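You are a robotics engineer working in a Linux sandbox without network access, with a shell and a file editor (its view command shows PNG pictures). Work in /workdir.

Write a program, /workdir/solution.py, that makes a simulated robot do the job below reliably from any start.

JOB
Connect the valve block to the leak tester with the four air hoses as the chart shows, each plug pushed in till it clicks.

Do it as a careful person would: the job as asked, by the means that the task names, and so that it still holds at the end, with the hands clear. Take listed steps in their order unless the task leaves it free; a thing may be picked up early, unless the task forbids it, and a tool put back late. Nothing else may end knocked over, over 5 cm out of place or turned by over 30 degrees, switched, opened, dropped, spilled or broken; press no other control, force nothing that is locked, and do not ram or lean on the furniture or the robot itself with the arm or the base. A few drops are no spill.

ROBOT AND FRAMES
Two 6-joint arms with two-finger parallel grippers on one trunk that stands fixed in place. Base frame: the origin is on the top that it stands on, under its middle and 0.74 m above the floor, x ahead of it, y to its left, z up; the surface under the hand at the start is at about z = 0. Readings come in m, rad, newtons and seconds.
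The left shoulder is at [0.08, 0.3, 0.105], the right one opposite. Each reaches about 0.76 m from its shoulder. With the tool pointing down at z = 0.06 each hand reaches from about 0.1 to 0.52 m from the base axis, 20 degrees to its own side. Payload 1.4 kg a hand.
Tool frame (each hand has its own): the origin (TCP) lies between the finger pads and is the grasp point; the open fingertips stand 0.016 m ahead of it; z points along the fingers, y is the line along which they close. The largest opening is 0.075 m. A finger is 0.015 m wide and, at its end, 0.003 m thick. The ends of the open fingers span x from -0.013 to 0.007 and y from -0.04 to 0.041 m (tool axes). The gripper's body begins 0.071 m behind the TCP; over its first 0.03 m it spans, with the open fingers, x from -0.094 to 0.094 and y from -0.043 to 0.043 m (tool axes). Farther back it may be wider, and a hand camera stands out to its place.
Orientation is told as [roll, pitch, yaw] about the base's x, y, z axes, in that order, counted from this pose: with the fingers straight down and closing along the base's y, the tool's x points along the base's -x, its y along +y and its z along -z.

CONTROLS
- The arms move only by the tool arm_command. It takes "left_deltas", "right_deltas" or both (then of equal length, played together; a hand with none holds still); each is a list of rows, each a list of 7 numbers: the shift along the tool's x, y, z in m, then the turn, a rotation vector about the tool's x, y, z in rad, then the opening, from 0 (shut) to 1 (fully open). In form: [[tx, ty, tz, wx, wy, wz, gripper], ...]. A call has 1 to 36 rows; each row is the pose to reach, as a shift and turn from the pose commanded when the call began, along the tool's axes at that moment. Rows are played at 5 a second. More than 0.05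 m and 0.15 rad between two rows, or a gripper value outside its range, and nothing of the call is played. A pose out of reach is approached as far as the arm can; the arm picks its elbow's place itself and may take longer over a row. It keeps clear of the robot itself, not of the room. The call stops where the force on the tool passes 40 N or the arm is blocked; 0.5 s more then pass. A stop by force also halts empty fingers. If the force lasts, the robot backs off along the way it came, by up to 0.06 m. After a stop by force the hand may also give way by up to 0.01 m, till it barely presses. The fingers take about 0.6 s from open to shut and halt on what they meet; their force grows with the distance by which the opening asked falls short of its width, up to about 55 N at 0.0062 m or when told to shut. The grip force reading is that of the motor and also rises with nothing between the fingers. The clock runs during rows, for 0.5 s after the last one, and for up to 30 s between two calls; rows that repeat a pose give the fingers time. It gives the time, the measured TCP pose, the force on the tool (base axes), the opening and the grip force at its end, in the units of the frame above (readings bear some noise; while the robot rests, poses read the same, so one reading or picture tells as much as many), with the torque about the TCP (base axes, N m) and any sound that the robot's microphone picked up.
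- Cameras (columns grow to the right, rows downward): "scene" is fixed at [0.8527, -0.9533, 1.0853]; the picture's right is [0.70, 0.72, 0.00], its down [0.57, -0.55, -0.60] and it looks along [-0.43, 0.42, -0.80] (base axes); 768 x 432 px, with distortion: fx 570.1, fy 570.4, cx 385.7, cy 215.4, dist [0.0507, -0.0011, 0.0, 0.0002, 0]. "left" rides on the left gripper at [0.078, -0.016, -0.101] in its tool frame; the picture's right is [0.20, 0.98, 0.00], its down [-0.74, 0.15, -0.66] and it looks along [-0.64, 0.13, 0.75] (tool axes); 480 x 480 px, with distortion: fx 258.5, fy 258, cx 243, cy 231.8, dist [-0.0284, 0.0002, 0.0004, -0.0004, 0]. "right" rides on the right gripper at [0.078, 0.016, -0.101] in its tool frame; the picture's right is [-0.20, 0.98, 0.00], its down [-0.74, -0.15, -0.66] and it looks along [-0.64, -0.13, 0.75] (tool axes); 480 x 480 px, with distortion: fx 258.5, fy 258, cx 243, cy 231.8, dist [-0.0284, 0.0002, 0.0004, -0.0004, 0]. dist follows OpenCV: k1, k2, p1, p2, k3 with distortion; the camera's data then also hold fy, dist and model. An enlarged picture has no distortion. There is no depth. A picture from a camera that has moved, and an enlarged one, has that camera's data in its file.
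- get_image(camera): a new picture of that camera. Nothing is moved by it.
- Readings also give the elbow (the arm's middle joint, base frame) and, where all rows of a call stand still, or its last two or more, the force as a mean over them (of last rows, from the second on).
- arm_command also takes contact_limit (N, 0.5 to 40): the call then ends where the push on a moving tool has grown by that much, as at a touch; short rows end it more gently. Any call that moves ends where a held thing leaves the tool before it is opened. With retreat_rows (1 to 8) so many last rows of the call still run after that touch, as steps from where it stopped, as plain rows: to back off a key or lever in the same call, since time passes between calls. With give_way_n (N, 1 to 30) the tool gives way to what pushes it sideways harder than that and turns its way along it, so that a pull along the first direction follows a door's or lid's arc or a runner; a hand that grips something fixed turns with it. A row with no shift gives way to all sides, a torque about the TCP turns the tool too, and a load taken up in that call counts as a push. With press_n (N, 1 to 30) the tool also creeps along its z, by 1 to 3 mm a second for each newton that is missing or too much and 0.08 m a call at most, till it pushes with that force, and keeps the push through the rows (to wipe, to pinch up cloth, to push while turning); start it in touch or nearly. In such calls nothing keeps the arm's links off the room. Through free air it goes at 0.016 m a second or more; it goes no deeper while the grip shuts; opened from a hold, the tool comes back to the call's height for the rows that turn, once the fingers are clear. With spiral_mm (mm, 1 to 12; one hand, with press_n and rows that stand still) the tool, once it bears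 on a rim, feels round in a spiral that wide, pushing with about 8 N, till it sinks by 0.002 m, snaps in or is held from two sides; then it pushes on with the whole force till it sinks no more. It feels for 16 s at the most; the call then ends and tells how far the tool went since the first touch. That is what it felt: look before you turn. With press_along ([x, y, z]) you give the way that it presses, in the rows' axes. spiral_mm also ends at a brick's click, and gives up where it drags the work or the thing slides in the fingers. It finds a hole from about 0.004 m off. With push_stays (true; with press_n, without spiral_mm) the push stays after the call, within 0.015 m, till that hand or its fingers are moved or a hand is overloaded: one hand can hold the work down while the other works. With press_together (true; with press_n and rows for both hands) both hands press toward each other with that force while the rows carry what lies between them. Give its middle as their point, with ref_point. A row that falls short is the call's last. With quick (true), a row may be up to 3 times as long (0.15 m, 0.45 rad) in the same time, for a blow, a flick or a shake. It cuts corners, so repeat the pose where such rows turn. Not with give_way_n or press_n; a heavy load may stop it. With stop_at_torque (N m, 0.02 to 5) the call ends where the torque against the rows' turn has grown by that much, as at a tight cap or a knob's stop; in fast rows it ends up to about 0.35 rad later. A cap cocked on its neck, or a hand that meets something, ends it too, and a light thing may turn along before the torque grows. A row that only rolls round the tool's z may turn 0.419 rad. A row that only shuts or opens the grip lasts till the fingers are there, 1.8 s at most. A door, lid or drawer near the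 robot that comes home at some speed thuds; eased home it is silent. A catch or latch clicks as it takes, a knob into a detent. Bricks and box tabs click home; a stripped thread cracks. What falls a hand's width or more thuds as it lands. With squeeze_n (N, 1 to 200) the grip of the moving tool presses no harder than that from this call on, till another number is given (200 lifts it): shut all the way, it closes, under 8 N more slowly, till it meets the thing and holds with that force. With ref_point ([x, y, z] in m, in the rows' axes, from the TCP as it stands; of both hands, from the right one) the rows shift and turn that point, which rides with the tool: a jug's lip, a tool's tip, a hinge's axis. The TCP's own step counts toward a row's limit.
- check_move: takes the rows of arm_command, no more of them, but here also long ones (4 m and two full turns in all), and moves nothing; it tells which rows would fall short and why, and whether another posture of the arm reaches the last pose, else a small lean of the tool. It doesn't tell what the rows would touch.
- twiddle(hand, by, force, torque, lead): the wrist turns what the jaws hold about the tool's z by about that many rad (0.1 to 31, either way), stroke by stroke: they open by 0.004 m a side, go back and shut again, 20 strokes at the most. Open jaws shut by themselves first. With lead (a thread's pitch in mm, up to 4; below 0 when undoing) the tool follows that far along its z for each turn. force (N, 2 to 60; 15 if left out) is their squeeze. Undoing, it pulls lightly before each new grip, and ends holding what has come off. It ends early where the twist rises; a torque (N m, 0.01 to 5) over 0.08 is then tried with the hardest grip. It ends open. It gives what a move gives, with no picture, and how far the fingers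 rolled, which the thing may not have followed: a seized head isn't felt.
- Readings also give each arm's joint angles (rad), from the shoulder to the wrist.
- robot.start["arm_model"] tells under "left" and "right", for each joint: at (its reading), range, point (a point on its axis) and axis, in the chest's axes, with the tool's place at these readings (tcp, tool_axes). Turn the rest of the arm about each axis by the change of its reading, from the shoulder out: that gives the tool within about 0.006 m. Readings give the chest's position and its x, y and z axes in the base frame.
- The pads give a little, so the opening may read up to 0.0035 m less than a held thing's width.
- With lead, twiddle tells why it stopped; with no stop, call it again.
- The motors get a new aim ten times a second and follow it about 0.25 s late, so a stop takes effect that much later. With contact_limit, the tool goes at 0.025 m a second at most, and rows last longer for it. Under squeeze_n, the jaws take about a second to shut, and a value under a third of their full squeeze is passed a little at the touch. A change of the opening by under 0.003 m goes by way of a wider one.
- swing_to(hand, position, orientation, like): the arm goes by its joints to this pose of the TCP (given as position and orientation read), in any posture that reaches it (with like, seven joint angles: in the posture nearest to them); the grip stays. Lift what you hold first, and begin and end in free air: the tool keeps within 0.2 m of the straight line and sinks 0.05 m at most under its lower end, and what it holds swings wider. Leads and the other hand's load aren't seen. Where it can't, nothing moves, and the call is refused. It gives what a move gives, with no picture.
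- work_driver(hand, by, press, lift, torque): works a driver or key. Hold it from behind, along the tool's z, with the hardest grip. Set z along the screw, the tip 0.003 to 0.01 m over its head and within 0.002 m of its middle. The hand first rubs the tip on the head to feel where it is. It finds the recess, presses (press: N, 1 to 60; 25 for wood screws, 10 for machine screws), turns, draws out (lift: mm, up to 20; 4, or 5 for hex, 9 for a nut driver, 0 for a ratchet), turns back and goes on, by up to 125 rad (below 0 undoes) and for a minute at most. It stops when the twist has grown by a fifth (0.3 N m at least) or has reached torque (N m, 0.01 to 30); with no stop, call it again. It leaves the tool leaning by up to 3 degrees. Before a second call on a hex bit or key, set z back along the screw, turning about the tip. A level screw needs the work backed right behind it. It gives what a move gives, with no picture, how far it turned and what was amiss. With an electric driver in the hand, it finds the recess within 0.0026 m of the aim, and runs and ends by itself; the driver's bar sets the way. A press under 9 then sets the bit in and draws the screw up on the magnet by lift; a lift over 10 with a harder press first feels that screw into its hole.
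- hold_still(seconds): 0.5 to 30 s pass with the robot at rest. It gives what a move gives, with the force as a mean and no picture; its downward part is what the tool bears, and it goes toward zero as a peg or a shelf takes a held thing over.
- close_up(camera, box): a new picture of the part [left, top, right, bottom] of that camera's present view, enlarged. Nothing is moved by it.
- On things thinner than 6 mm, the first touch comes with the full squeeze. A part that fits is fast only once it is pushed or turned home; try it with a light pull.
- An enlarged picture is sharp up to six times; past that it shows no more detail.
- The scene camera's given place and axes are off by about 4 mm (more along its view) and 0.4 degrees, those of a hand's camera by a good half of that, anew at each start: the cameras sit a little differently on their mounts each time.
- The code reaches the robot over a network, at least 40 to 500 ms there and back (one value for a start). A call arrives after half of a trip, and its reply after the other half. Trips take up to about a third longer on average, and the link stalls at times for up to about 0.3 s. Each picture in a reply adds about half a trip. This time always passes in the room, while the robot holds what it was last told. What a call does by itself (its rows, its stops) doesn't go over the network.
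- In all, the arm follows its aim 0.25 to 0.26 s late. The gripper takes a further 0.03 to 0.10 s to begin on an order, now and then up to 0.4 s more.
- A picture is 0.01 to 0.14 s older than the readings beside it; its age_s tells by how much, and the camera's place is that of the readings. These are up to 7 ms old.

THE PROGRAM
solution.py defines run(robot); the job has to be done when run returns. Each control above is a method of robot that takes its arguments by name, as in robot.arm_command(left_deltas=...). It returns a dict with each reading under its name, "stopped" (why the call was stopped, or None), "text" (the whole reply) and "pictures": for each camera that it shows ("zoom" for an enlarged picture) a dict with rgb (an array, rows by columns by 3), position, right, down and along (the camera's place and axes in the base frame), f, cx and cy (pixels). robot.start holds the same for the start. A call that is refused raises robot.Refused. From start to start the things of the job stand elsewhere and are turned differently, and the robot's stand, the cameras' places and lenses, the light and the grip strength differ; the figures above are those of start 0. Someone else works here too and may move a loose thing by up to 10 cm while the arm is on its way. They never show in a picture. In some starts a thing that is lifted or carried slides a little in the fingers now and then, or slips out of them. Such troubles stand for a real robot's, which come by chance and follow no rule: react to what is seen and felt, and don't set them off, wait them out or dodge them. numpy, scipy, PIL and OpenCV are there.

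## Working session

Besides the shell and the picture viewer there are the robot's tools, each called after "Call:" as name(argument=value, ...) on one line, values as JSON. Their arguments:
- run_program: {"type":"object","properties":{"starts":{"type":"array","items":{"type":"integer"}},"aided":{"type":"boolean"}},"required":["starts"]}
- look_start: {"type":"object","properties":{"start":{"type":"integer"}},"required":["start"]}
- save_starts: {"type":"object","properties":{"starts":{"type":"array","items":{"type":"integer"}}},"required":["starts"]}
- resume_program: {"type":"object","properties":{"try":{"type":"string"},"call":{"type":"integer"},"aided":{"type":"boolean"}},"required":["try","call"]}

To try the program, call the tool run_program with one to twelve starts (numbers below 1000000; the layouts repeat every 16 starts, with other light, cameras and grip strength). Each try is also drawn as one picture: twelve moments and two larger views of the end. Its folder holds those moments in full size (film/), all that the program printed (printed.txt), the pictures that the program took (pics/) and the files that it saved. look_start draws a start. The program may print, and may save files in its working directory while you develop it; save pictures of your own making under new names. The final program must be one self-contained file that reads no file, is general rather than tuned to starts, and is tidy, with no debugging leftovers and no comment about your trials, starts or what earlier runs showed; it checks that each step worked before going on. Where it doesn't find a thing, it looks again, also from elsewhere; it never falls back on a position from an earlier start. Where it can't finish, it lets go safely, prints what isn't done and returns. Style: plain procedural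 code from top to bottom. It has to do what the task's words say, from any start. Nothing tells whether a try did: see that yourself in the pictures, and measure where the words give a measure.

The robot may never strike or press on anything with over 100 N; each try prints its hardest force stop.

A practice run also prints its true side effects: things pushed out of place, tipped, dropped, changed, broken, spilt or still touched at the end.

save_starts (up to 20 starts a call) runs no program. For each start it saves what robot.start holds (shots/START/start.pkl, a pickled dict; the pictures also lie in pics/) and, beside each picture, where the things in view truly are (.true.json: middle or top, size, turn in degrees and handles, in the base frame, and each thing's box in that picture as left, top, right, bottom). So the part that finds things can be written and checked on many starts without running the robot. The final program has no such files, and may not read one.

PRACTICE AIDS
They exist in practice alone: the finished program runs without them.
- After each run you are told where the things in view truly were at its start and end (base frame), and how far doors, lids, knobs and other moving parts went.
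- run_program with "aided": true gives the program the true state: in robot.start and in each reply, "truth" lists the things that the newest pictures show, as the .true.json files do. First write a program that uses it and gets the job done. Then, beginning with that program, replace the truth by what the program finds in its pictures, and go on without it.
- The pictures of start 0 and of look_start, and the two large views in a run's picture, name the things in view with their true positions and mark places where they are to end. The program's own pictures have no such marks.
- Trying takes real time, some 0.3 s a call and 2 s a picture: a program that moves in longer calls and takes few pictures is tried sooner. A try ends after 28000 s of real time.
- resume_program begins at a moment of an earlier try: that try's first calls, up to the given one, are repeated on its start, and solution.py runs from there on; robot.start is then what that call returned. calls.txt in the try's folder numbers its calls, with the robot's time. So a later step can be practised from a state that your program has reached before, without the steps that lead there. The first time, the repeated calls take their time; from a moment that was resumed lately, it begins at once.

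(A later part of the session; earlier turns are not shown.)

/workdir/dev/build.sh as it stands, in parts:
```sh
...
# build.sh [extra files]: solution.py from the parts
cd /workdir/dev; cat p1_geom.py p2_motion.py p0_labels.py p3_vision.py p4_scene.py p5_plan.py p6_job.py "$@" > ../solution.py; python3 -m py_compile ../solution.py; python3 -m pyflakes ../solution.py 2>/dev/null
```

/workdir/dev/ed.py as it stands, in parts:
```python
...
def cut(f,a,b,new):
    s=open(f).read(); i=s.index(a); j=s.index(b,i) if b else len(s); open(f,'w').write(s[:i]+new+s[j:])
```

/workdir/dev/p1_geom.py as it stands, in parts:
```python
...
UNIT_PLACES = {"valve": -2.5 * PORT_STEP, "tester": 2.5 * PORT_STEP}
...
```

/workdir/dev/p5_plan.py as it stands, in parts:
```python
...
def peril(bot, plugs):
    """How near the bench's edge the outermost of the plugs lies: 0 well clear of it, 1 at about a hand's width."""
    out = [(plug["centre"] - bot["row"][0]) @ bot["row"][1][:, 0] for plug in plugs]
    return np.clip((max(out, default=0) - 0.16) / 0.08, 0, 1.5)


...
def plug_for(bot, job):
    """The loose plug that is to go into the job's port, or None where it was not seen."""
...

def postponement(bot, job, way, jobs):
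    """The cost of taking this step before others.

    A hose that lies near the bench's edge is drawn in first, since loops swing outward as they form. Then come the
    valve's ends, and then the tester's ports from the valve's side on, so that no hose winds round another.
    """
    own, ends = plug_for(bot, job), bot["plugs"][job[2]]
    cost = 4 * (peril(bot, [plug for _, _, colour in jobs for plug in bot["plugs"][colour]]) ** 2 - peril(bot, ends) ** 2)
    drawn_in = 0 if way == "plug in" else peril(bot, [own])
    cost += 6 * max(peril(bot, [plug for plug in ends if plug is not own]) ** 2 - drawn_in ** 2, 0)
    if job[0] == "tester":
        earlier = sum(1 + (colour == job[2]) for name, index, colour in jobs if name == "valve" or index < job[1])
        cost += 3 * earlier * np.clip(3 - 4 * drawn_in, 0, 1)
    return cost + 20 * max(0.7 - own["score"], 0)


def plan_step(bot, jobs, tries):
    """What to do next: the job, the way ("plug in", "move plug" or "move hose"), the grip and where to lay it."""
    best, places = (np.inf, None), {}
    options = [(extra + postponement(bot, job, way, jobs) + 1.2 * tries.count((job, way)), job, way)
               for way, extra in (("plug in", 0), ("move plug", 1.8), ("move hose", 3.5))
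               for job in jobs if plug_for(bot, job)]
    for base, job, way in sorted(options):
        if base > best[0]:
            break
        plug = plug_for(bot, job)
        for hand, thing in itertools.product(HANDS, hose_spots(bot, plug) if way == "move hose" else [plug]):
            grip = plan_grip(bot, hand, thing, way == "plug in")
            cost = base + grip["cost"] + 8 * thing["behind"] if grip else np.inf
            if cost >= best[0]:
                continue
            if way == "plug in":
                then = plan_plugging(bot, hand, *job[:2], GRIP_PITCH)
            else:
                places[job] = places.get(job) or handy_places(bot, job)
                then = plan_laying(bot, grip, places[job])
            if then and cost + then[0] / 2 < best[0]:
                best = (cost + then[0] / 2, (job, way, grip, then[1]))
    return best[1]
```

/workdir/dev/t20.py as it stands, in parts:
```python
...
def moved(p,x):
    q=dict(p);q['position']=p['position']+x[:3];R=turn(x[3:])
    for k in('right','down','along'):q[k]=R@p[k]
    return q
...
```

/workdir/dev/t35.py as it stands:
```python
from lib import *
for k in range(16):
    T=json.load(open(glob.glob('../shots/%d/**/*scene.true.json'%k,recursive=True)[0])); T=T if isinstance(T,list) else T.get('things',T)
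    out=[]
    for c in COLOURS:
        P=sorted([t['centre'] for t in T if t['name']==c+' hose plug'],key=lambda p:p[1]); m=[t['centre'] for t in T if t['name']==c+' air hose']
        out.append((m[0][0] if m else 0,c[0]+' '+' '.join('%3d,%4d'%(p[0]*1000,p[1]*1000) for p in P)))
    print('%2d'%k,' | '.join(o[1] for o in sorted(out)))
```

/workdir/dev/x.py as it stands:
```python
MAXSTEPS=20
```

View /workdir/view/b.png

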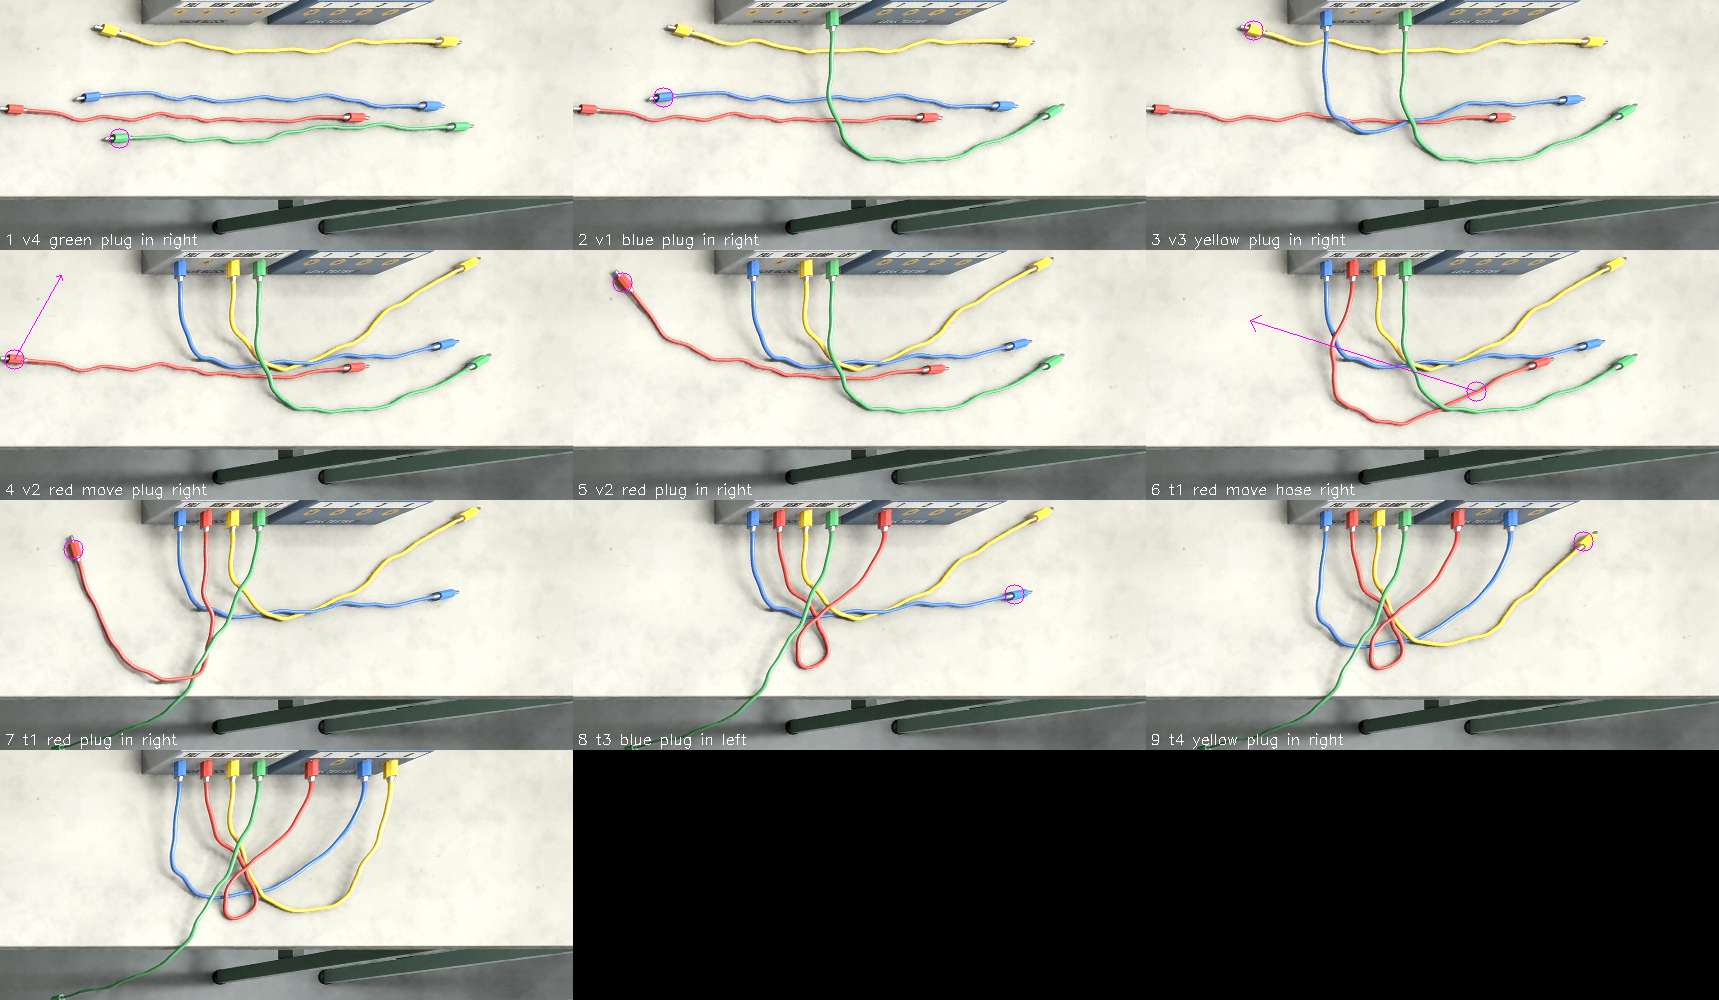

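View /workdir/view/a.png

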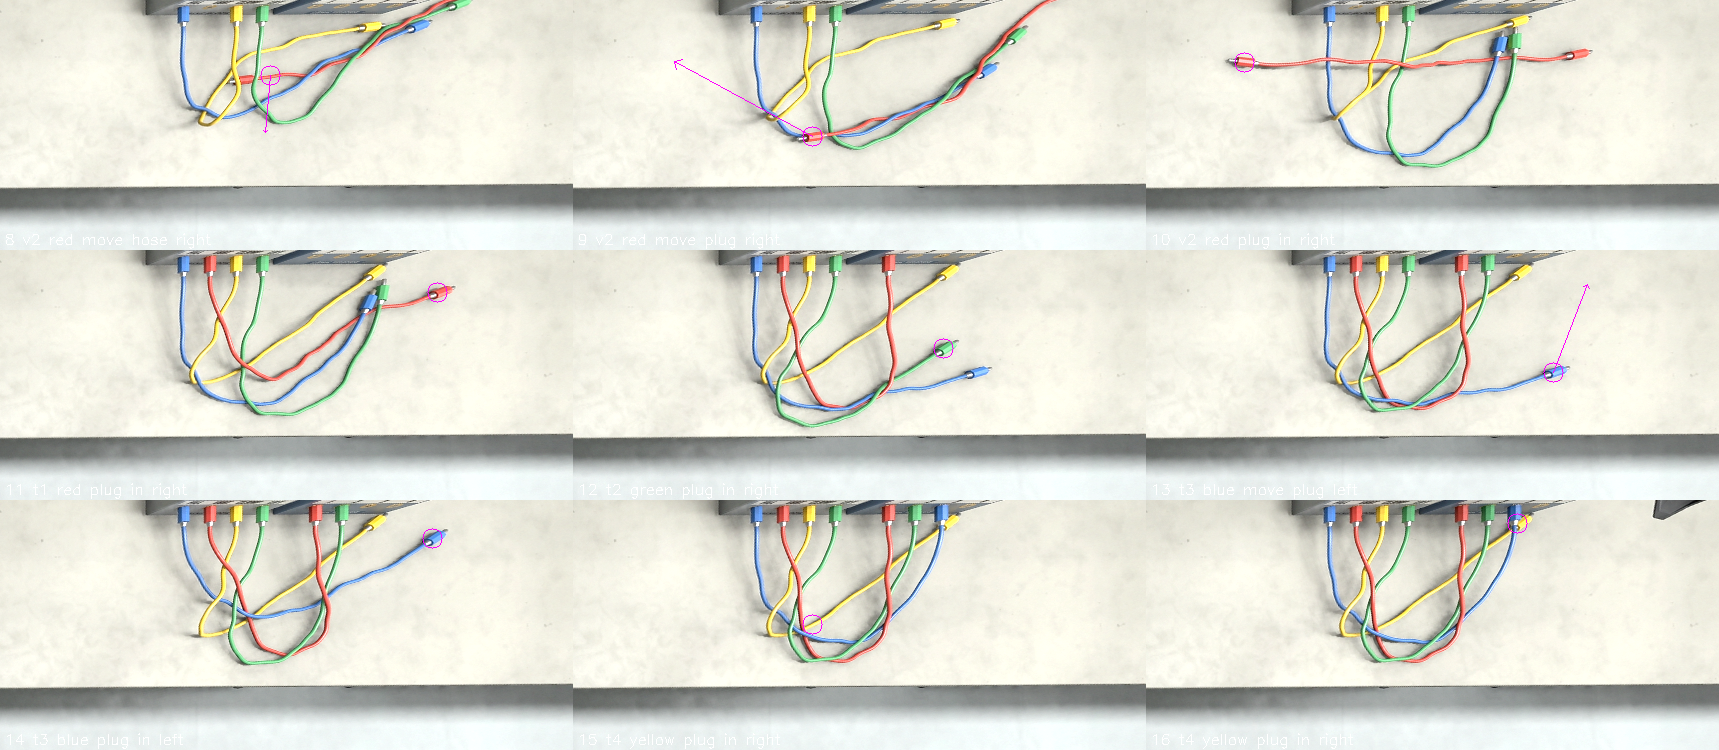

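```bash
cd /workdir/dev && python3 top.py 015_start36 1 2 3 4 5 6 && cp ../view/a.png ../view/b.png && python3 top.py 015_start37 1 2 3 4 5 6 && python3 -c "
import cv2,numpy as np
cv2.imwrite('../view/a.png',np.vstack([cv2.imread('../view/b.png'),cv2.imread('../view/a.png')]))"; python3 t35.py; python3 -c "import mujoco" ; nproc
```

```text
 0 y 319,-715 350, -96 | r 512,-483 392, 119 | b 424,-528 462,  86 | g 520,-582 535,  38
 1 b 369,-513 391, 106 | y 412,-627 467, -15 | r 470,-703 537, -92 | g 534,-586 444,  25
 2 y 398,-577 362,  42 | b 460,-655 472, -37 | r 424,-498 530, 108 | g 579,-438 418, 148
 3 b 345,-497 332, 123 | y 480,-629 376, -20 | r 431,-561 439,  56 | g 504,-477 481, 143
 4 y 345,-750 357,-130 | b 448,-554 390,  63 | g 457,-700 504, -82 | r 580,-652 572, -32
 5 b 341,-542 361,  78 | y 350,-608 431,   7 | g 466,-633 492, -14 | r 589,-691 573, -71
 6 y 414,-717 374, -98 | g 335,-691 434, -80 | b 441,-546 482,  73 | r 555,-705 580, -86
 7 b 343,-531 380,  88 | y 398,-631 335, -19 | g 489,-480 458, 139 | r 559,-612 600,   7
 8 y 388,-613 398,   7 | g 427,-647 502, -38 | b 483,-644 465, -29 | r 444,-705 562,-101
 9 y 350,-582 | r 463,-551 461,  63 | b 435,-622 471,  -8 | g 475,-645 549, -29
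10 b 333,-606 325,  -6 | g 342,-469 472, 123 | y 525,-734 373,-160 | r 464,-657 542, -48
11 y 360,-757 370,-136 | b 332,-632 474, -32 | r 437,-495 582, 102 | g 484,-578 521,  35
12 b 448,-662 356, -60 | y 389,-593 405,  16 | r 484,-676 509, -59 | g 527,-474 441, 129
13 y 441,-577 318,  28 | b 444,-498 324, 103 | g 356,-684 477, -84 | r 552,-690 586, -71
14 y 327,-581 349,  36 | b 448,-614 464,   6 | r 470,-752 485,-131 | g 522,-562 501,  58
15 y 379,-708 340, -90 | b 391,-628 464, -13 | r 596,-729 451,-127 | g 502,-638 511, -24
2
```

View /workdir/view/a.png

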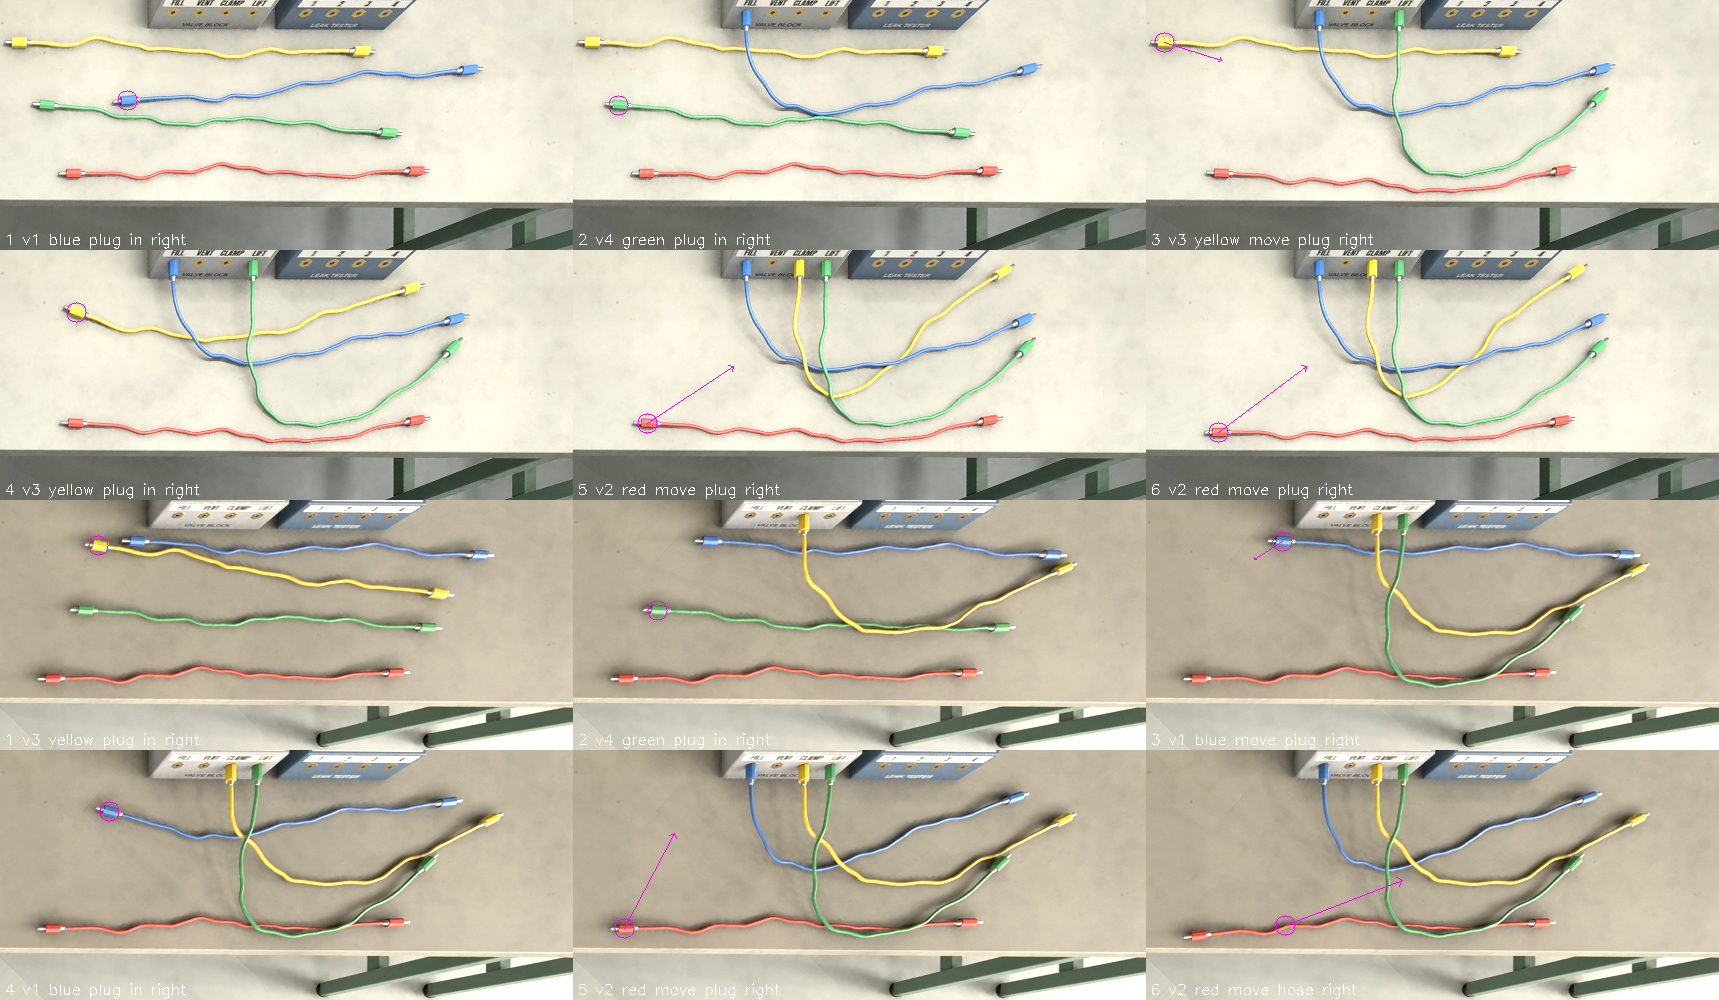

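```bash
cd /workdir/dev && mkdir -p old/c7 && cp p*.py old/c7/ && cat ed.py build.sh && python3 - <<'E'
from ed import *
cut('p5_plan.py','def postponement(','def plan_step(','''def postponement(bot, job, way, jobs):
    """The cost of taking this step before others.

    One hose is finished before the next is begun, so that no free end lies on a hose that is being moved.
    A hose near the bench's edge comes first, since loops swing outward as they form; then the one that the others
    least have to wind round. An end that lies before the ports is taken before it gets covered.
    """
    colour, own, ends = job[2], plug_for(bot, job), bot["plugs"][job[2]]
    cost = 20 * max(0.7 - own["score"], 0)
    if colour in bot["done"].values():
        return cost
    ports = {name: index for name, index, other in jobs if other == colour}
    for name, index, other in (job for job in jobs if job[2] != colour):
        cost += 8 * (other in bot["done"].values()) + 1.2 * ((index - ports[name]) * UNIT_PLACES[name] < 0)
    cost += 4 * (peril(bot, [plug for _, _, other in jobs for plug in bot["plugs"][other]]) ** 2 - peril(bot, ends) ** 2)
    for end in (plug for plug in ends if plug is not own):
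        aside = [abs((plug["centre"] - bot["row"][0]) @ bot["row"][1][:, 1]) for plug in (own, end)]
        cost += 6 * max(peril(bot, [end]) ** 2 - (way != "plug in") * peril(bot, [own]) ** 2, 0)
        cost += 30 * max(min(aside[0], 0.28) - aside[1], 0)
    return cost


''')
E
echo "MAXSTEPS=22" > x.py; ./build.sh dbg.py x.py; cat t31.py
```

```text
def sub(f,*pairs):
    s=open(f).read()
    for a,b in pairs:
        assert s.count(a)==1,(f,a,s.count(a)); s=s.replace(a,b)
    open(f,'w').write(s)
def cut(f,a,b,new):
    s=open(f).read(); i=s.index(a); j=s.index(b,i) if b else len(s); open(f,'w').write(s[:i]+new+s[j:])
#!/bin/bash
# build.sh [extra files]: solution.py from the parts
cd /workdir/dev; cat p1_geom.py p2_motion.py p0_labels.py p3_vision.py p4_scene.py p5_plan.py p6_job.py "$@" > ../solution.py; python3 -m py_compile ../solution.py; python3 -m pyflakes ../solution.py 2>/dev/null
from t30 import *
run,N,*drop=sys.argv[1].split(':'); bot=at_step(run,int(N))
for k in drop: bot['done'].pop(('tester',int(k)-1))
print(bot['done'])
for job in [j for j in JOBS if j[:2] not in bot['done']]:
    plug=plug_for(bot,job)
    if plug is None: print(job,'none'); continue
    print(job,mm(plug['centre'][:2]),round(np.degrees(plug['heading'])))
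    pl=handy_places(bot,job); o=np.argsort(pl[2])[:6]
    print('   handy',len(pl[2]),[(mm(pl[0][k][:2]),round(np.degrees(pl[1][k])),round(pl[2][k],2)) for k in o])
    for hand in HANDS:
        g=plan_grip(bot,hand,plug,True); p=plan_plugging(bot,hand,*job[:2],GRIP_PITCH)
        print('   ',hand,'direct',g and round(g['cost'],2),p and (round(p[0],2),round(np.degrees(p[1]))))
        g=plan_grip(bot,hand,plug,False); l=g and plan_laying(bot,g,pl)
        print('   ',hand,'move',g and (round(g['cost'],2),pose_s(g['pose'][1])),l and (round(l[0],2),mm(l[1][0]),pose_s(l[1][1])))
```

Call:
run_program(starts=[43,46,33,35,40,41,44,48], aided=true)

```text
start 43: the program ran to its end; ended at 980 s after 636 calls; force stops 0; side effects: none; picture: runs/019_start43/film.png
truly, at the start (base frame, m): blue air hose middle [0.411, -0.335, 0.005]; blue hose plug middle [0.332, -0.632, 0.008], turned 72.0 degrees; blue hose plug middle [0.474, -0.032, 0.008], turned 172.0 degrees; red air hose middle [0.504, -0.195, 0.004]; red hose plug middle [0.437, -0.495, 0.008], turned -166.0 degrees; red hose plug middle [0.582, 0.102, 0.008], turned -175.0 degrees; yellow air hose middle [0.365, -0.447, 0.004]; yellow hose plug middle [0.36, -0.757, 0.008], turned -180.0 degrees; yellow hose plug middle [0.37, -0.136, 0.008], turned -172.0 degrees; green air hose middle [0.53, -0.273, 0.005]; green hose plug middle [0.484, -0.578, 0.008], turned -175.0 degrees; green hose plug middle [0.521, 0.035, 0.008], turned 67.0 degrees
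truly, at the end (base frame, m): blue air hose middle [0.445, -0.342, 0.021]; blue hose plug middle [0.325, -0.484, 0.045], turned 91.0 degrees; blue hose plug middle [0.325, -0.161, 0.045], turned 92.0 degrees; red air hose middle [0.409, -0.263, 0.028]; red hose plug middle [0.325, -0.438, 0.045], turned 91.0 degrees; red hose plug middle [0.325, -0.254, 0.045], turned 91.0 degrees; yellow air hose middle [0.468, -0.276, 0.02]; yellow hose plug middle [0.325, -0.392, 0.045], turned -90.0 degrees; yellow hose plug middle [0.325, -0.116, 0.045], turned 91.0 degrees; green air hose middle [0.455, -0.346, 0.025]; green hose plug middle [0.325, -0.346, 0.045], turned -94.0 degrees; green hose plug middle [0.325, -0.208, 0.045], turned -86.0 degrees
All four hoses are connected.

start 46: the program ran to its end; ended at 469 s after 406 calls; force stops 0; side effects: none; picture: runs/019_start46/film.png
truly, at the start (base frame, m): blue air hose middle [0.45, -0.304, 0.004]; blue hose plug middle [0.448, -0.614, 0.008], turned -168.0 degrees; blue hose plug middle [0.464, 0.006, 0.008], turned -173.0 degrees; red air hose middle [0.483, -0.442, 0.004]; red hose plug middle [0.47, -0.752, 0.008], turned -164.0 degrees; red hose plug middle [0.485, -0.131, 0.008], turned -170.0 degrees; yellow air hose middle [0.352, -0.274, 0.004]; yellow hose plug middle [0.327, -0.581, 0.008], turned 174.0 degrees; yellow hose plug middle [0.349, 0.036, 0.008], turned -173.0 degrees; green air hose middle [0.512, -0.252, 0.004]; green hose plug middle [0.522, -0.562, 0.008], turned -174.0 degrees; green hose plug middle [0.501, 0.058, 0.008], turned -172.0 degrees; hose chart middle [0.014, -0.717, 0.133], turned 103.0 degrees
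truly, at the end (base frame, m): blue air hose middle [0.466, -0.321, 0.02]; blue hose plug middle [0.325, -0.484, 0.045], turned -93.0 degrees; blue hose plug middle [0.325, -0.162, 0.045], turned 91.0 degrees; red air hose middle [0.479, -0.322, 0.027]; red hose plug middle [0.325, -0.438, 0.045], turned 90.0 degrees; red hose plug middle [0.325, -0.254, 0.045], turned -24.0 degrees; yellow air hose middle [0.467, -0.28, 0.024]; yellow hose plug middle [0.325, -0.392, 0.045], turned 90.0 degrees; yellow hose plug middle [0.325, -0.116, 0.045], turned 89.0 degrees; green air hose middle [0.482, -0.291, 0.023]; green hose plug middle [0.325, -0.346, 0.045], turned -93.0 degrees; green hose plug middle [0.325, -0.208, 0.045], turned -89.0 degrees
All four hoses are connected.

start 33: the program ran to its end; ended at 785 s after 423 calls; force stops 0; side effects: none; picture: runs/019_start33/film.png
truly, at the start (base frame, m): blue air hose middle [0.379, -0.203, 0.004]; blue hose plug middle [0.369, -0.513, 0.008], turned -179.0 degrees; blue hose plug middle [0.391, 0.106, 0.008], turned -177.0 degrees; red air hose middle [0.485, -0.396, 0.005]; red hose plug middle [0.47, -0.703, 0.008], turned -9.0 degrees; red hose plug middle [0.537, -0.092, 0.008], turned -176.0 degrees; yellow air hose middle [0.414, -0.318, 0.004]; yellow hose plug middle [0.412, -0.627, 0.008], turned -164.0 degrees; yellow hose plug middle [0.467, -0.015, 0.008], turned 71.0 degrees; green air hose middle [0.488, -0.28, 0.004]; green hose plug middle [0.534, -0.586, 0.008], turned -173.0 degrees; green hose plug middle [0.444, 0.025, 0.008], turned -77.0 degrees; hose chart middle [-0.016, -0.663, 0.133], turned 85.0 degrees
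truly, at the end (base frame, m): blue air hose middle [0.467, -0.313, 0.02]; blue hose plug middle [0.326, -0.484, 0.045], turned -89.0 degrees; blue hose plug middle [0.325, -0.162, 0.045], turned 92.0 degrees; red air hose middle [0.477, -0.318, 0.024]; red hose plug middle [0.325, -0.438, 0.045], turned 90.0 degrees; red hose plug middle [0.325, -0.254, 0.045], turned 91.0 degrees; yellow air hose middle [0.472, -0.277, 0.024]; yellow hose plug middle [0.325, -0.392, 0.045], turned -93.0 degrees; yellow hose plug middle [0.325, -0.116, 0.045], turned 89.0 degrees; green air hose middle [0.482, -0.287, 0.024]; green hose plug middle [0.325, -0.346, 0.045], turned -97.0 degrees; green hose plug middle [0.325, -0.208, 0.045], turned 85.0 degrees; hose chart middle [-0.016, -0.663, 0.133], turned 85.0 degrees
All four hoses are connected.

start 35: the program ran to its end; ended at 723 s after 475 calls; force stops 0; side effects: none; picture: runs/019_start35/film.png
truly, at the start (base frame, m): blue air hose middle [0.338, -0.187, 0.004]; blue hose plug middle [0.345, -0.497, 0.008], turned -175.0 degrees; blue hose plug middle [0.332, 0.123, 0.008], turned -173.0 degrees; red air hose middle [0.446, -0.253, 0.005]; red hose plug middle [0.431, -0.561, 0.008], turned -18.0 degrees; red hose plug middle [0.439, 0.056, 0.008], turned -172.0 degrees; yellow air hose middle [0.438, -0.323, 0.007]; yellow hose plug middle [0.48, -0.629, 0.008], turned 6.0 degrees; yellow hose plug middle [0.376, -0.02, 0.008], turned -165.0 degrees; green air hose middle [0.493, -0.167, 0.004]; green hose plug middle [0.504, -0.477, 0.008], turned -174.0 degrees; green hose plug middle [0.481, 0.143, 0.008], turned -172.0 degrees; hose chart middle [0.06, -0.682, 0.133], turned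 99.0 degrees
truly, at the end (base frame, m): blue air hose middle [0.364, -0.262, 0.031]; blue hose plug middle [0.325, -0.484, 0.045], turned -89.0 degrees; blue hose plug middle [0.325, -0.162, 0.045], turned 90.0 degrees; red air hose middle [0.465, -0.297, 0.025]; red hose plug middle [0.326, -0.438, 0.045], turned -87.0 degrees; red hose plug middle [0.325, -0.254, 0.045], turned -89.0 degrees; yellow air hose middle [0.456, -0.258, 0.02]; yellow hose plug middle [0.325, -0.392, 0.046], turned -89.0 degrees; yellow hose plug middle [0.325, -0.116, 0.045], turned -76.0 degrees; green air hose middle [0.482, -0.29, 0.024]; green hose plug middle [0.325, -0.346, 0.045], turned -92.0 degrees; green hose plug middle [0.325, -0.208, 0.045], turned -87.0 degrees; hose chart middle [0.06, -0.682, 0.133], turned 99.0 degrees
All four hoses are connected.

start 40: the program ran to its end; ended at 931 s after 526 calls; force stops 0; side effects: none; picture: runs/019_start40/film.png
truly, at the start (base frame, m): blue air hose middle [0.459, -0.336, 0.005]; blue hose plug middle [0.483, -0.644, 0.008], turned -145.0 degrees; blue hose plug middle [0.465, -0.029, 0.008], turned -179.0 degrees; red air hose middle [0.489, -0.4, 0.005]; red hose plug middle [0.444, -0.705, 0.008], turned 174.0 degrees; red hose plug middle [0.562, -0.101, 0.008], turned -14.0 degrees; yellow air hose middle [0.394, -0.303, 0.004]; yellow hose plug middle [0.388, -0.613, 0.008], turned -177.0 degrees; yellow hose plug middle [0.398, 0.007, 0.008], turned -178.0 degrees; green air hose middle [0.448, -0.338, 0.007]; green hose plug middle [0.427, -0.647, 0.008], turned -3.0 degrees; green hose plug middle [0.502, -0.038, 0.008], turned 150.0 degrees; hose chart middle [-0.009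, -0.639, 0.133], turned 79.0 degrees
truly, at the end (base frame, m): blue air hose middle [0.469, -0.32, 0.025]; blue hose plug middle [0.325, -0.484, 0.045], turned -91.0 degrees; blue hose plug middle [0.325, -0.162, 0.045], turned 90.0 degrees; red air hose middle [0.471, -0.315, 0.023]; red hose plug middle [0.325, -0.438, 0.045], turned 94.0 degrees; red hose plug middle [0.325, -0.254, 0.045], turned 89.0 degrees; yellow air hose middle [0.471, -0.28, 0.023]; yellow hose plug middle [0.325, -0.392, 0.045], turned 90.0 degrees; yellow hose plug middle [0.325, -0.116, 0.045], turned 89.0 degrees; green air hose middle [0.479, -0.292, 0.021]; green hose plug middle [0.325, -0.346, 0.045], turned -93.0 degrees; green hose plug middle [0.325, -0.208, 0.045], turned -88.0 degrees; hose chart middle [-0.009, -0.639, 0.133], turned 79.0 degrees
All four hoses are connected.

start 41: the program ran to its end; ended at 784 s after 467 calls; force stops 1, the hardest at 40 N; side effects: none; picture: runs/019_start41/film.png
truly, at the start (base frame, m): blue air hose middle [0.441, -0.313, 0.005]; blue hose plug middle [0.435, -0.622, 0.008], turned -176.0 degrees; blue hose plug middle [0.471, -0.008, 0.008], turned 79.0 degrees; red air hose middle [0.44, -0.245, 0.007]; red hose plug middle [0.463, -0.551, 0.008], turned 77.0 degrees; red hose plug middle [0.461, 0.063, 0.008], turned -179.0 degrees; yellow air hose middle [0.38, -0.274, 0.004]; yellow hose plug middle [0.35, -0.582, 0.008], turned 178.0 degrees; yellow hose plug middle [0.409, 0.035, 0.008], turned 178.0 degrees; green air hose middle [0.512, -0.337, 0.004]; green hose plug middle [0.475, -0.645, 0.008], turned 178.0 degrees; green hose plug middle [0.549, -0.029, 0.008], turned -180.0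 degrees
truly, at the end (base frame, m): blue air hose middle [0.461, -0.312, 0.02]; blue hose plug middle [0.325, -0.484, 0.045], turned -95.0 degrees; blue hose plug middle [0.326, -0.162, 0.045], turned -98.0 degrees; red air hose middle [0.469, -0.301, 0.024]; red hose plug middle [0.325, -0.438, 0.045], turned -96.0 degrees; red hose plug middle [0.327, -0.254, 0.045], turned -95.0 degrees; yellow air hose middle [0.475, -0.27, 0.027]; yellow hose plug middle [0.325, -0.392, 0.045], turned 90.0 degrees; yellow hose plug middle [0.325, -0.116, 0.045], turned 89.0 degrees; green air hose middle [0.481, -0.285, 0.023]; green hose plug middle [0.325, -0.346, 0.045], turned -93.0 degrees; green hose plug middle [0.325, -0.208, 0.045], turned -88.0 degrees
All four hoses are connected.

start 44: the program ran to its end; ended at 1471 s after 795 calls; force stops 0; side effects: none; picture: runs/019_start44/film.png
truly, at the start (base frame, m): blue air hose middle [0.408, -0.361, 0.004]; blue hose plug middle [0.448, -0.662, 0.008], turned -178.0 degrees; blue hose plug middle [0.356, -0.06, 0.008], turned -174.0 degrees; red air hose middle [0.485, -0.367, 0.005]; red hose plug middle [0.484, -0.676, 0.008], turned -176.0 degrees; red hose plug middle [0.509, -0.059, 0.008], turned 87.0 degrees; yellow air hose middle [0.418, -0.288, 0.005]; yellow hose plug middle [0.389, -0.593, 0.008], turned -34.0 degrees; yellow hose plug middle [0.405, 0.016, 0.008], turned -154.0 degrees; green air hose middle [0.487, -0.172, 0.004]; green hose plug middle [0.527, -0.474, 0.008], turned -175.0 degrees; green hose plug middle [0.441, 0.129, 0.008], turned -175.0 degrees; hose chart middle [0.08, -0.63, 0.133], turned 94.0 degrees
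truly, at the end (base frame, m): blue air hose middle [0.426, -0.191, 0.017]; blue hose plug middle [0.324, -0.326, 0.008], turned 168.0 degrees; blue hose plug middle [0.325, -0.162, 0.045], turned 93.0 degrees; red air hose middle [0.572, -0.346, -0.038]; red hose plug middle [0.325, -0.438, 0.045], turned -91.0 degrees; yellow air hose middle [0.474, -0.265, 0.021]; yellow hose plug middle [0.325, -0.392, 0.045], turned -93.0 degrees; yellow hose plug middle [0.325, -0.116, 0.045], turned 88.0 degrees; green air hose middle [0.478, -0.299, 0.024]; green hose plug middle [0.325, -0.346, 0.045], turned -105.0 degrees; green hose plug middle [0.325, -0.208, 0.045], turned 85.0 degrees; hose chart middle [0.08, -0.63, 0.133], turned 94.0 degrees
Not done: the red hose is not in port 1 of the tester.
Not done: the blue hose is not in port FILL of the valve.

start 48: the program ran to its end; ended at 612 s after 453 calls; force stops 0; side effects: none; picture: runs/019_start48/film.png
truly, at the start (base frame, m): blue air hose middle [0.467, -0.223, 0.004]; blue hose plug middle [0.424, -0.528, 0.008], turned 178.0 degrees; blue hose plug middle [0.462, 0.086, 0.008], turned -157.0 degrees; red air hose middle [0.433, -0.186, 0.005]; red hose plug middle [0.512, -0.483, 0.008], turned 41.0 degrees; red hose plug middle [0.392, 0.119, 0.008], turned -171.0 degrees; yellow air hose middle [0.335, -0.406, 0.004]; yellow hose plug middle [0.319, -0.715, 0.008], turned -179.0 degrees; yellow hose plug middle [0.35, -0.096, 0.008], turned -180.0 degrees; green air hose middle [0.529, -0.272, 0.004]; green hose plug middle [0.52, -0.582, 0.008], turned -165.0 degrees; green hose plug middle [0.535, 0.038, 0.008], turned -164.0 degrees; hose chart middle [0.072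, -0.74, 0.133], turned 83.0 degrees
truly, at the end (base frame, m): blue air hose middle [0.468, -0.32, 0.021]; blue hose plug middle [0.325, -0.484, 0.045], turned -91.0 degrees; blue hose plug middle [0.325, -0.162, 0.045], turned 90.0 degrees; red air hose middle [0.476, -0.321, 0.024]; red hose plug middle [0.325, -0.438, 0.045], turned -92.0 degrees; red hose plug middle [0.325, -0.254, 0.045], turned -88.0 degrees; yellow air hose middle [0.469, -0.281, 0.021]; yellow hose plug middle [0.325, -0.392, 0.045], turned 91.0 degrees; yellow hose plug middle [0.325, -0.116, 0.045], turned 89.0 degrees; green air hose middle [0.48, -0.264, 0.024]; green hose plug middle [0.325, -0.346, 0.045], turned -92.0 degrees; green hose plug middle [0.325, -0.208, 0.045], turned -90.0 degrees
All four hoses are connected.
```

```bash
cd /workdir/dev && ./st.sh 019_start{43,46,33,35,40,41,44,48} && python3 top.py 019_start44 1 2 3 4 5 6 7 8 9 10 11 12
```

```text
== 019_start43
 1 t1 r plug l c0.28 (557,94,84) b00 [264 10 -10]>256,163,180,10,0 g OK t=56 =35
 2 v4 g in r c1.08 (476,-540,286) b00 [262 3 -5]>-10 g g g P OK t=121 =91
 3 t2 g plug l c2.96 (321,26,99) b00 [99 -5 0]>254,26,120,-5,0 g OK t=151 =108
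 4 t2 g in r c0.82 (250,22,124) b00 [139 3 0]>12 g noplug FAIL t=178 =124
 5 t2 g in r c0.44 (245,20,131) b00 [141 3 0]>12 g P OK t=225 =163
 6 v2 r in r c0.28 (536,-436,272) b00 [272 3 -10]>-10 g nolabel nolabel nolabel nolabel nolabel nolabel nolabel P! nolabel nolabel {heard: pop]} nolabel nolabel nolabel nolabel nolabel nolabel nolabel P! nolabel nolabel nolabel nolabel nolabel nolabel nolabel nolabel nolabel nolabel nolabel P! nolabel nolabel {heard: pop]} FAIL t=433 =280
 7 v2 r in r c0.02 (416,-457,233) b00 [233 3 0]>-10 g P OK t=484 =320
 8 t1 r in r c0.58 (231,49,114) b00 [129 3 0]>7 g P OK t=536 =359
 9 t3 b in l c0.30 (360,-30,99) b00 [94 3 10]>-35 g P OK t=604 =411
10 v1 b in r c1.85 (328,-674,257) b00 [242 3 5]>-10 g {"right hand out of reach, approached as } g P OK t=665 =459
11 v3 y plug r c0.65 (344,-763,268) b00 [88 -25 5]>319,-661,40,-25,0 g OK t=707 =478
12 v3 y in r c0.02 (328,-667,238) b00 [238 3 0]>-12 g P OK t=759 =519
------13 t4 y plug r c0.49 (295,-65,126) b00 [296 10 0]>289,1,320,10,0 nosight FAIL t=834 =551
------14 t4 y plug r c0.44 (295,-65,124) b00 [294 10 0]>289,1,320,10,0 g OK t=926 =590
15 t4 y in l c0.35 (287,2,114) b00 [124 3 -10]>-25 g P OK t=978 =633
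== 019_start46
 1 v4 g in r c0.68 (518,-565,272) b00 [262 3 -10]>-12 g P OK t=72 =58
 2 t2 g plug l c0.13 (470,72,124) b00 [124 -10 0]>272,18,140,-10,0 g OK t=99 =77
 3 t2 g in r c0.08 (269,10,150) b00 [145 3 0]>14 g P OK t=142 =116
 4 t1 r in r c0.55 (478,-147,90) b00 [90 3 10]>7 g P OK t=192 =161
 5 v2 r in r c1.71 (470,-728,253) b00 [248 3 -20]>-12 g P OK t=242 =209
 6 t4 y in l c0.05 (346,18,88) b00 [83 3 0]>-29 g P OK t=289 =250
 7 v3 y in r c0.42 (318,-605,247) b00 [242 3 10]>-12 g P OK t=334 =292
 8 v1 b in r c0.06 (458,-591,245) b00 [246 3 -5]>-12 g P OK t=385 =336
 9 t3 b in l c1.18 (455,-12,105) b00 [90 3 20]>-37 g g g P OK t=466 =403
== 019_start33
 1 v4 g in r c0.85 (535,-577,274) b00 [259 3 -15]>-10 g P OK t=111 =63
 2 t2 g plug l c0.21 (424,12,113) b00 [113 -10 0]>278,17,140,-10,0 g OK t=148 =80
 3 t2 g in r c0.02 (274,18,148) b00 [148 3 0]>14 g P OK t=218 =121
 4 t1 r plug r c2.41 (590,-89,73) b00 [83 35 10]>278,72,140,6,18 g OK t=266 =140
 5 t4 y plug l c2.41 (587,-44,64) b00 [264 25 -20]>438,115,260,25,0 g OK t=313 =161
 6 v2 r in r c0.17 (485,-482,276) b00 [266 3 0]>-12 g P OK t=381 =201
 7 t1 r in r c0.67 (298,74,119) b00 [125 3 5]>10 g P OK t=448 =240
 8 v3 y in r c0.20 (427,-502,259) b00 [254 3 5]>-12 g P OK t=526 =284
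 9 t4 y in l c0.10 (433,91,103) b00 [103 3 5]>-29 g P OK t=605 =325
10 v1 b in r c0.59 (371,-506,268) b00 [258 3 10]>-12 g P OK t=687 =369
11 t3 b in l c0.12 (375,32,109) b00 [104 3 5]>-37 g P OK t=779 =420
== 019_start35
 1 v4 g in r c0.09 (504,-469,272) b00 [267 3 0]>-7 g P OK t=82 =56
 2 t2 g plug l c0.21 (464,150,103) b00 [103 0 0]>277,31,140,0,0 g OK t=114 =75
 3 t2 g in r c0.23 (279,30,144) b00 [144 3 5]>12 g P OK t=167 =114
 4 v2 r in r c0.21 (432,-555,264) b00 [254 3 0]>-12 g P OK t=220 =154
 5 t1 r plug l c0.09 (435,67,92) b00 [92 -5 -0]>275,46,120,-5,0 g OK t=252 =172
 6 t1 r in r c0.02 (278,46,124) b00 [124 3 0]>10 g P OK t=302 =211
 7 t4 y plug l c0.53 (464,-38,111) b00 [112 -20 5]>394,34,80,-20,0 g OK t=336 =229
 8 v3 y in r c1.09 (454,-640,270) b00 [250 3 -5]>-12 g P OK t=388 =270
 9 t4 y plug l c0.67 (480,-41,107) b00 [107 -25 5]>394,79,120,-25,0 g OK t=428 =288
10 t4 y in l c0.35 (417,37,113) b00 [108 3 10]>-29 g P OK t=491 =332
11 v1 b in r c2.58 (345,-490,272) b00 [257 3 20]>-12 g!0.0113 FAIL t=520 =348
12 t3 b in l c0.01 (333,123,88) b00 [88 3 0]>-35 g g g P OK t=609 =414
----13 v1 b in r c3.29 (344,-496,274) b00 [259 3 20]>-12 g P OK t=719 =472
== 019_start40
 1 t1 r plug r c1.91 (566,-112,73) b00 [83 30 10]>282,80,140,16,18 g OK t=73 =34
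 2 v4 g in r c0.67 (426,-642,270) b00 [250 3 -5]>-10 g P OK t=132 =74
 3 t2 g plug l c0.53 (482,-13,86) b00 [256 10 -5]>281,137,260,10,0 g OK t=174 =95
 4 t2 g plug l c1.99 (285,134,109) b00 [89 0 0]>281,39,120,0,0 g OK t=214 =113
 5 t2 g in r c5.14 (289,46,122) b00 [127 3 0]>14 g nolabel P OK t=282 =154
 6 v2 r in r c0.81 (594,-489,276) b00 [271 3 -20]>-12 g P OK t=362 =212
 7 t1 r plug l c0.10 (345,-73,186) b00 [186 0 -5]>303,41,160,0,0 g OK t=399 =231
 8 t1 r in r c0.24 (308,40,152) b00 [147 3 10]>10 g P OK t=471 =275
 9 t3 b plug l c1.34 (589,-4,92) b00 [262 20 -20]>441,93,260,20,0 g!0.0 FAIL t=509 =292
10 t3 b plug l c1.63 (597,-6,88) b00 [268 20 -20]>461,123,260,20,0 g OK t=557 =314
11 v1 b in r c0.06 (507,-492,259) b00 [259 3 -5]>-12 g P OK t=638 =363
12 t3 b hose l c1.10 (526,-63,111) b04 [111 -35 5]>358,-20,120,-35,0 g OK t=681 =381
13 t3 b in l c2.50 (382,-50,143) b00 [168 3 -20]>-37 g!0.0002 FAIL t=713 =395
14 t3 b in l c1.72 (379,-55,146) b00 [171 3 -20]>-37 g P OK t=785 =438
15 t4 y in l c0.24 (404,-16,88) b00 [83 3 10]>-29 g P OK t=860 =484
16 v3 y in r c0.06 (383,-634,253) b00 [248 3 0]>-12 g P OK t=927 =523
== 019_start41
 1 t2 g plug l c1.02 (564,-31,81) b00 [261 10 -20]>315,100,160,10,0 g OK t=75 =37
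 2 v4 g in r c1.33 (484,-360,300) b00 [290 3 5]>-12 g P OK t=134 =79
 3 t2 g in r c1.53 (302,148,107) b00 [132 3 15]>17 g P OK t=196 =120
 4 t4 y in l c0.10 (425,31,82) b00 [77 3 5]>-32 g P OK t=260 =165
 5 v3 y in r c0.05 (354,-605,251) b00 [246 3 0]>-12 g P OK t=313 =204
 6 v1 b in r c0.42 (453,-620,268) b00 [253 3 -5]>-12 g P OK t=371 =244
 7 t3 b in l c2.92 (479,-6,77) b00 [72 3 15]>-37 g!0.0073 {stopped in row 1 (left hand): the force } FAIL t=407 =259
 8 t3 b in l c2.33 (494,16,75) b00 [55 3 10]>-37 g noplug FAIL t=447 =274
 9 t3 b plug l c1.98 (506,21,81) b00 [261 10 -5]>316,4,260,24,18 g OK t=489 =293
10 t3 b in r c1.08 (309,-8,114) b00 [134 3 -5]>17 g {heard: snap, stopped in row 2 (right han} P travel! OK t=568 =343
11 v2 r in r c0.20 (498,-587,251) b00 [251 3 -10]>-12 travel! travel! FAIL t=587 =349
12 v2 r in r c0.20 (498,-587,251) b00 [251 3 -10]>-12 g P OK t=661 =395
13 t1 r plug l c0.38 (486,-1,105) b00 [105 -15 10]>291,26,120,-15,0 g OK t=709 =418
14 t1 r in r c0.44 (324,3,146) b00 [146 3 5]>10 g P OK t=780 =464
== 019_start44
 1 v4 g in r c0.21 (536,-474,268) b00 [268 3 -10]>-14 g P OK t=302 =139
 2 t2 g plug l c0.11 (450,90,101) b00 [101 -5 0]>271,73,120,-5,0 g OK t=333 =159
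 3 t2 g in r c0.21 (293,53,133) b00 [133 3 10]>14 g P OK t=384 =201
 4 v3 y in r c0.56 (401,-596,270) b00 [255 3 5]>-12 g P OK t=437 =240
 5 t4 y in l c0.64 (406,27,124) b00 [114 3 15]>-29 g P OK t=499 =284
 6 v2 r in r c2.06 (483,-674,264) b00 [249 3 -20]>-12 g P OK t=558 =327
 7 t3 b plug r c0.27 (372,-88,92) b00 [272 -10 -5]>468,-420,260,-10,0 g {heard: thud]} OK t=601 =344
-- 8 v1 b plug r c0.68 (486,-356,335) b00 [156 -5 0]>448,-318,100,-5,0 g OK t=662 =371
 9 t3 b in r c2.75 (509,-312,255) b00 [255 3 -20]>17 g noplug FAIL t=694 =389
----10 t1 r hose r c1.23 (599,-319,221) b06 [221 -25 -10]>464,-296,200,-25,0 g OK t=765 =422
----11 v1 b plug r c0.39 (511,-333,0) b00 [180 -10 0]>468,-314,260,-10,0 g OK t=844 =456
12 t3 b hose r c0.02 (499,-300,-31) b04 [149 -5 0]>474,-399,80,-5,0 g OK t=893 =476
13 t3 b in r c1.03 (513,-400,306) b00 [281 3 0]>17 g {stopped in row 4 (right hand): the held } FAIL t=928 =496
14 t3 b in r c1.11 (533,-398,307) b00 [282 3 0]>17 g g P OK t=993 =543
--15 v1 b in r c4.81 (309,-328,251) b00 [246 3 20]>-12 g!0.0063 FAIL t=1035 =568
---16 v1 b plug r c0.54 (462,-178,357) b00 [177 -20 10]>367,-600,100,-20,0 nosight FAIL t=1075 =588
----------17 t1 r plug r c1.03 (586,-344,17) b00 [197 -25 -5]>428,-329,280,-11,0 nosight FAIL t=1158 =632
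----------18 t1 r plug r c1.11 (587,-343,17) b00 [197 -25 -5]>428,-329,280,-11,0 nosight FAIL t=1243 =676
---------19 v1 b plug r c0.54 (464,-178,357) b00 [177 -20 10]>367,-600,100,-20,0 nosight FAIL t=1323 =717
----------20 t1 r plug r c1.08 (587,-344,17) b00 [197 -25 -5]>428,-329,280,-11,0 nosight FAIL t=1408 =761
----21 t1 r in r c6.27 (544,-359,206) b00 [226 3 -15]>7 nosight FAIL t=1453 =784
22 v1 b hose r c1.33 (433,-174,-11) b04 [169 -15 5]>360,-562,100,-15,0 nosight FAIL t=1469 =792
== 019_start48
 1 t2 g plug l c0.70 (554,44,88) b00 [258 5 -15]>319,97,160,5,0 g OK t=60 =36
 2 v2 r in r c0.98 (499,-423,298) b00 [273 3 0]>-14 g P OK t=106 =77
 3 t1 r plug l c0.00 (406,110,96) b00 [96 0 0]>296,35,100,0,0 g OK t=137 =95
 4 t1 r in r c3.18 (304,47,111) b00 [116 3 0]>14 g g P OK t=193 =142
 5 v4 g in r c1.20 (534,-383,304) b00 [284 3 0]>-10 g P OK t=238 =182
 6 t2 g plug l c0.05 (322,161,75) b00 [255 0 0]>300,104,260,14,18 g OK t=269 =199
 7 t2 g in r c1.81 (302,106,94) b00 [119 3 5]>17 g g P OK t=328 =250
 8 v1 b in r c0.01 (442,-512,241) b00 [242 3 -0]>-14 g P OK t=382 =290
 9 t3 b in l c1.11 (510,30,101) b00 [86 3 20]>-37 g P OK t=447 =339
10 t4 y plug l c0.66 (394,-90,77) b00 [77 -25 0]>395,23,60,-25,0 g OK t=488 =359
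11 t4 y in l c0.01 (397,30,64) b00 [64 3 0]>-32 g P OK t=551 =404
12 v3 y in r c0.05 (346,-614,241) b00 [237 3 0]>-12 g P OK t=608 =450
```

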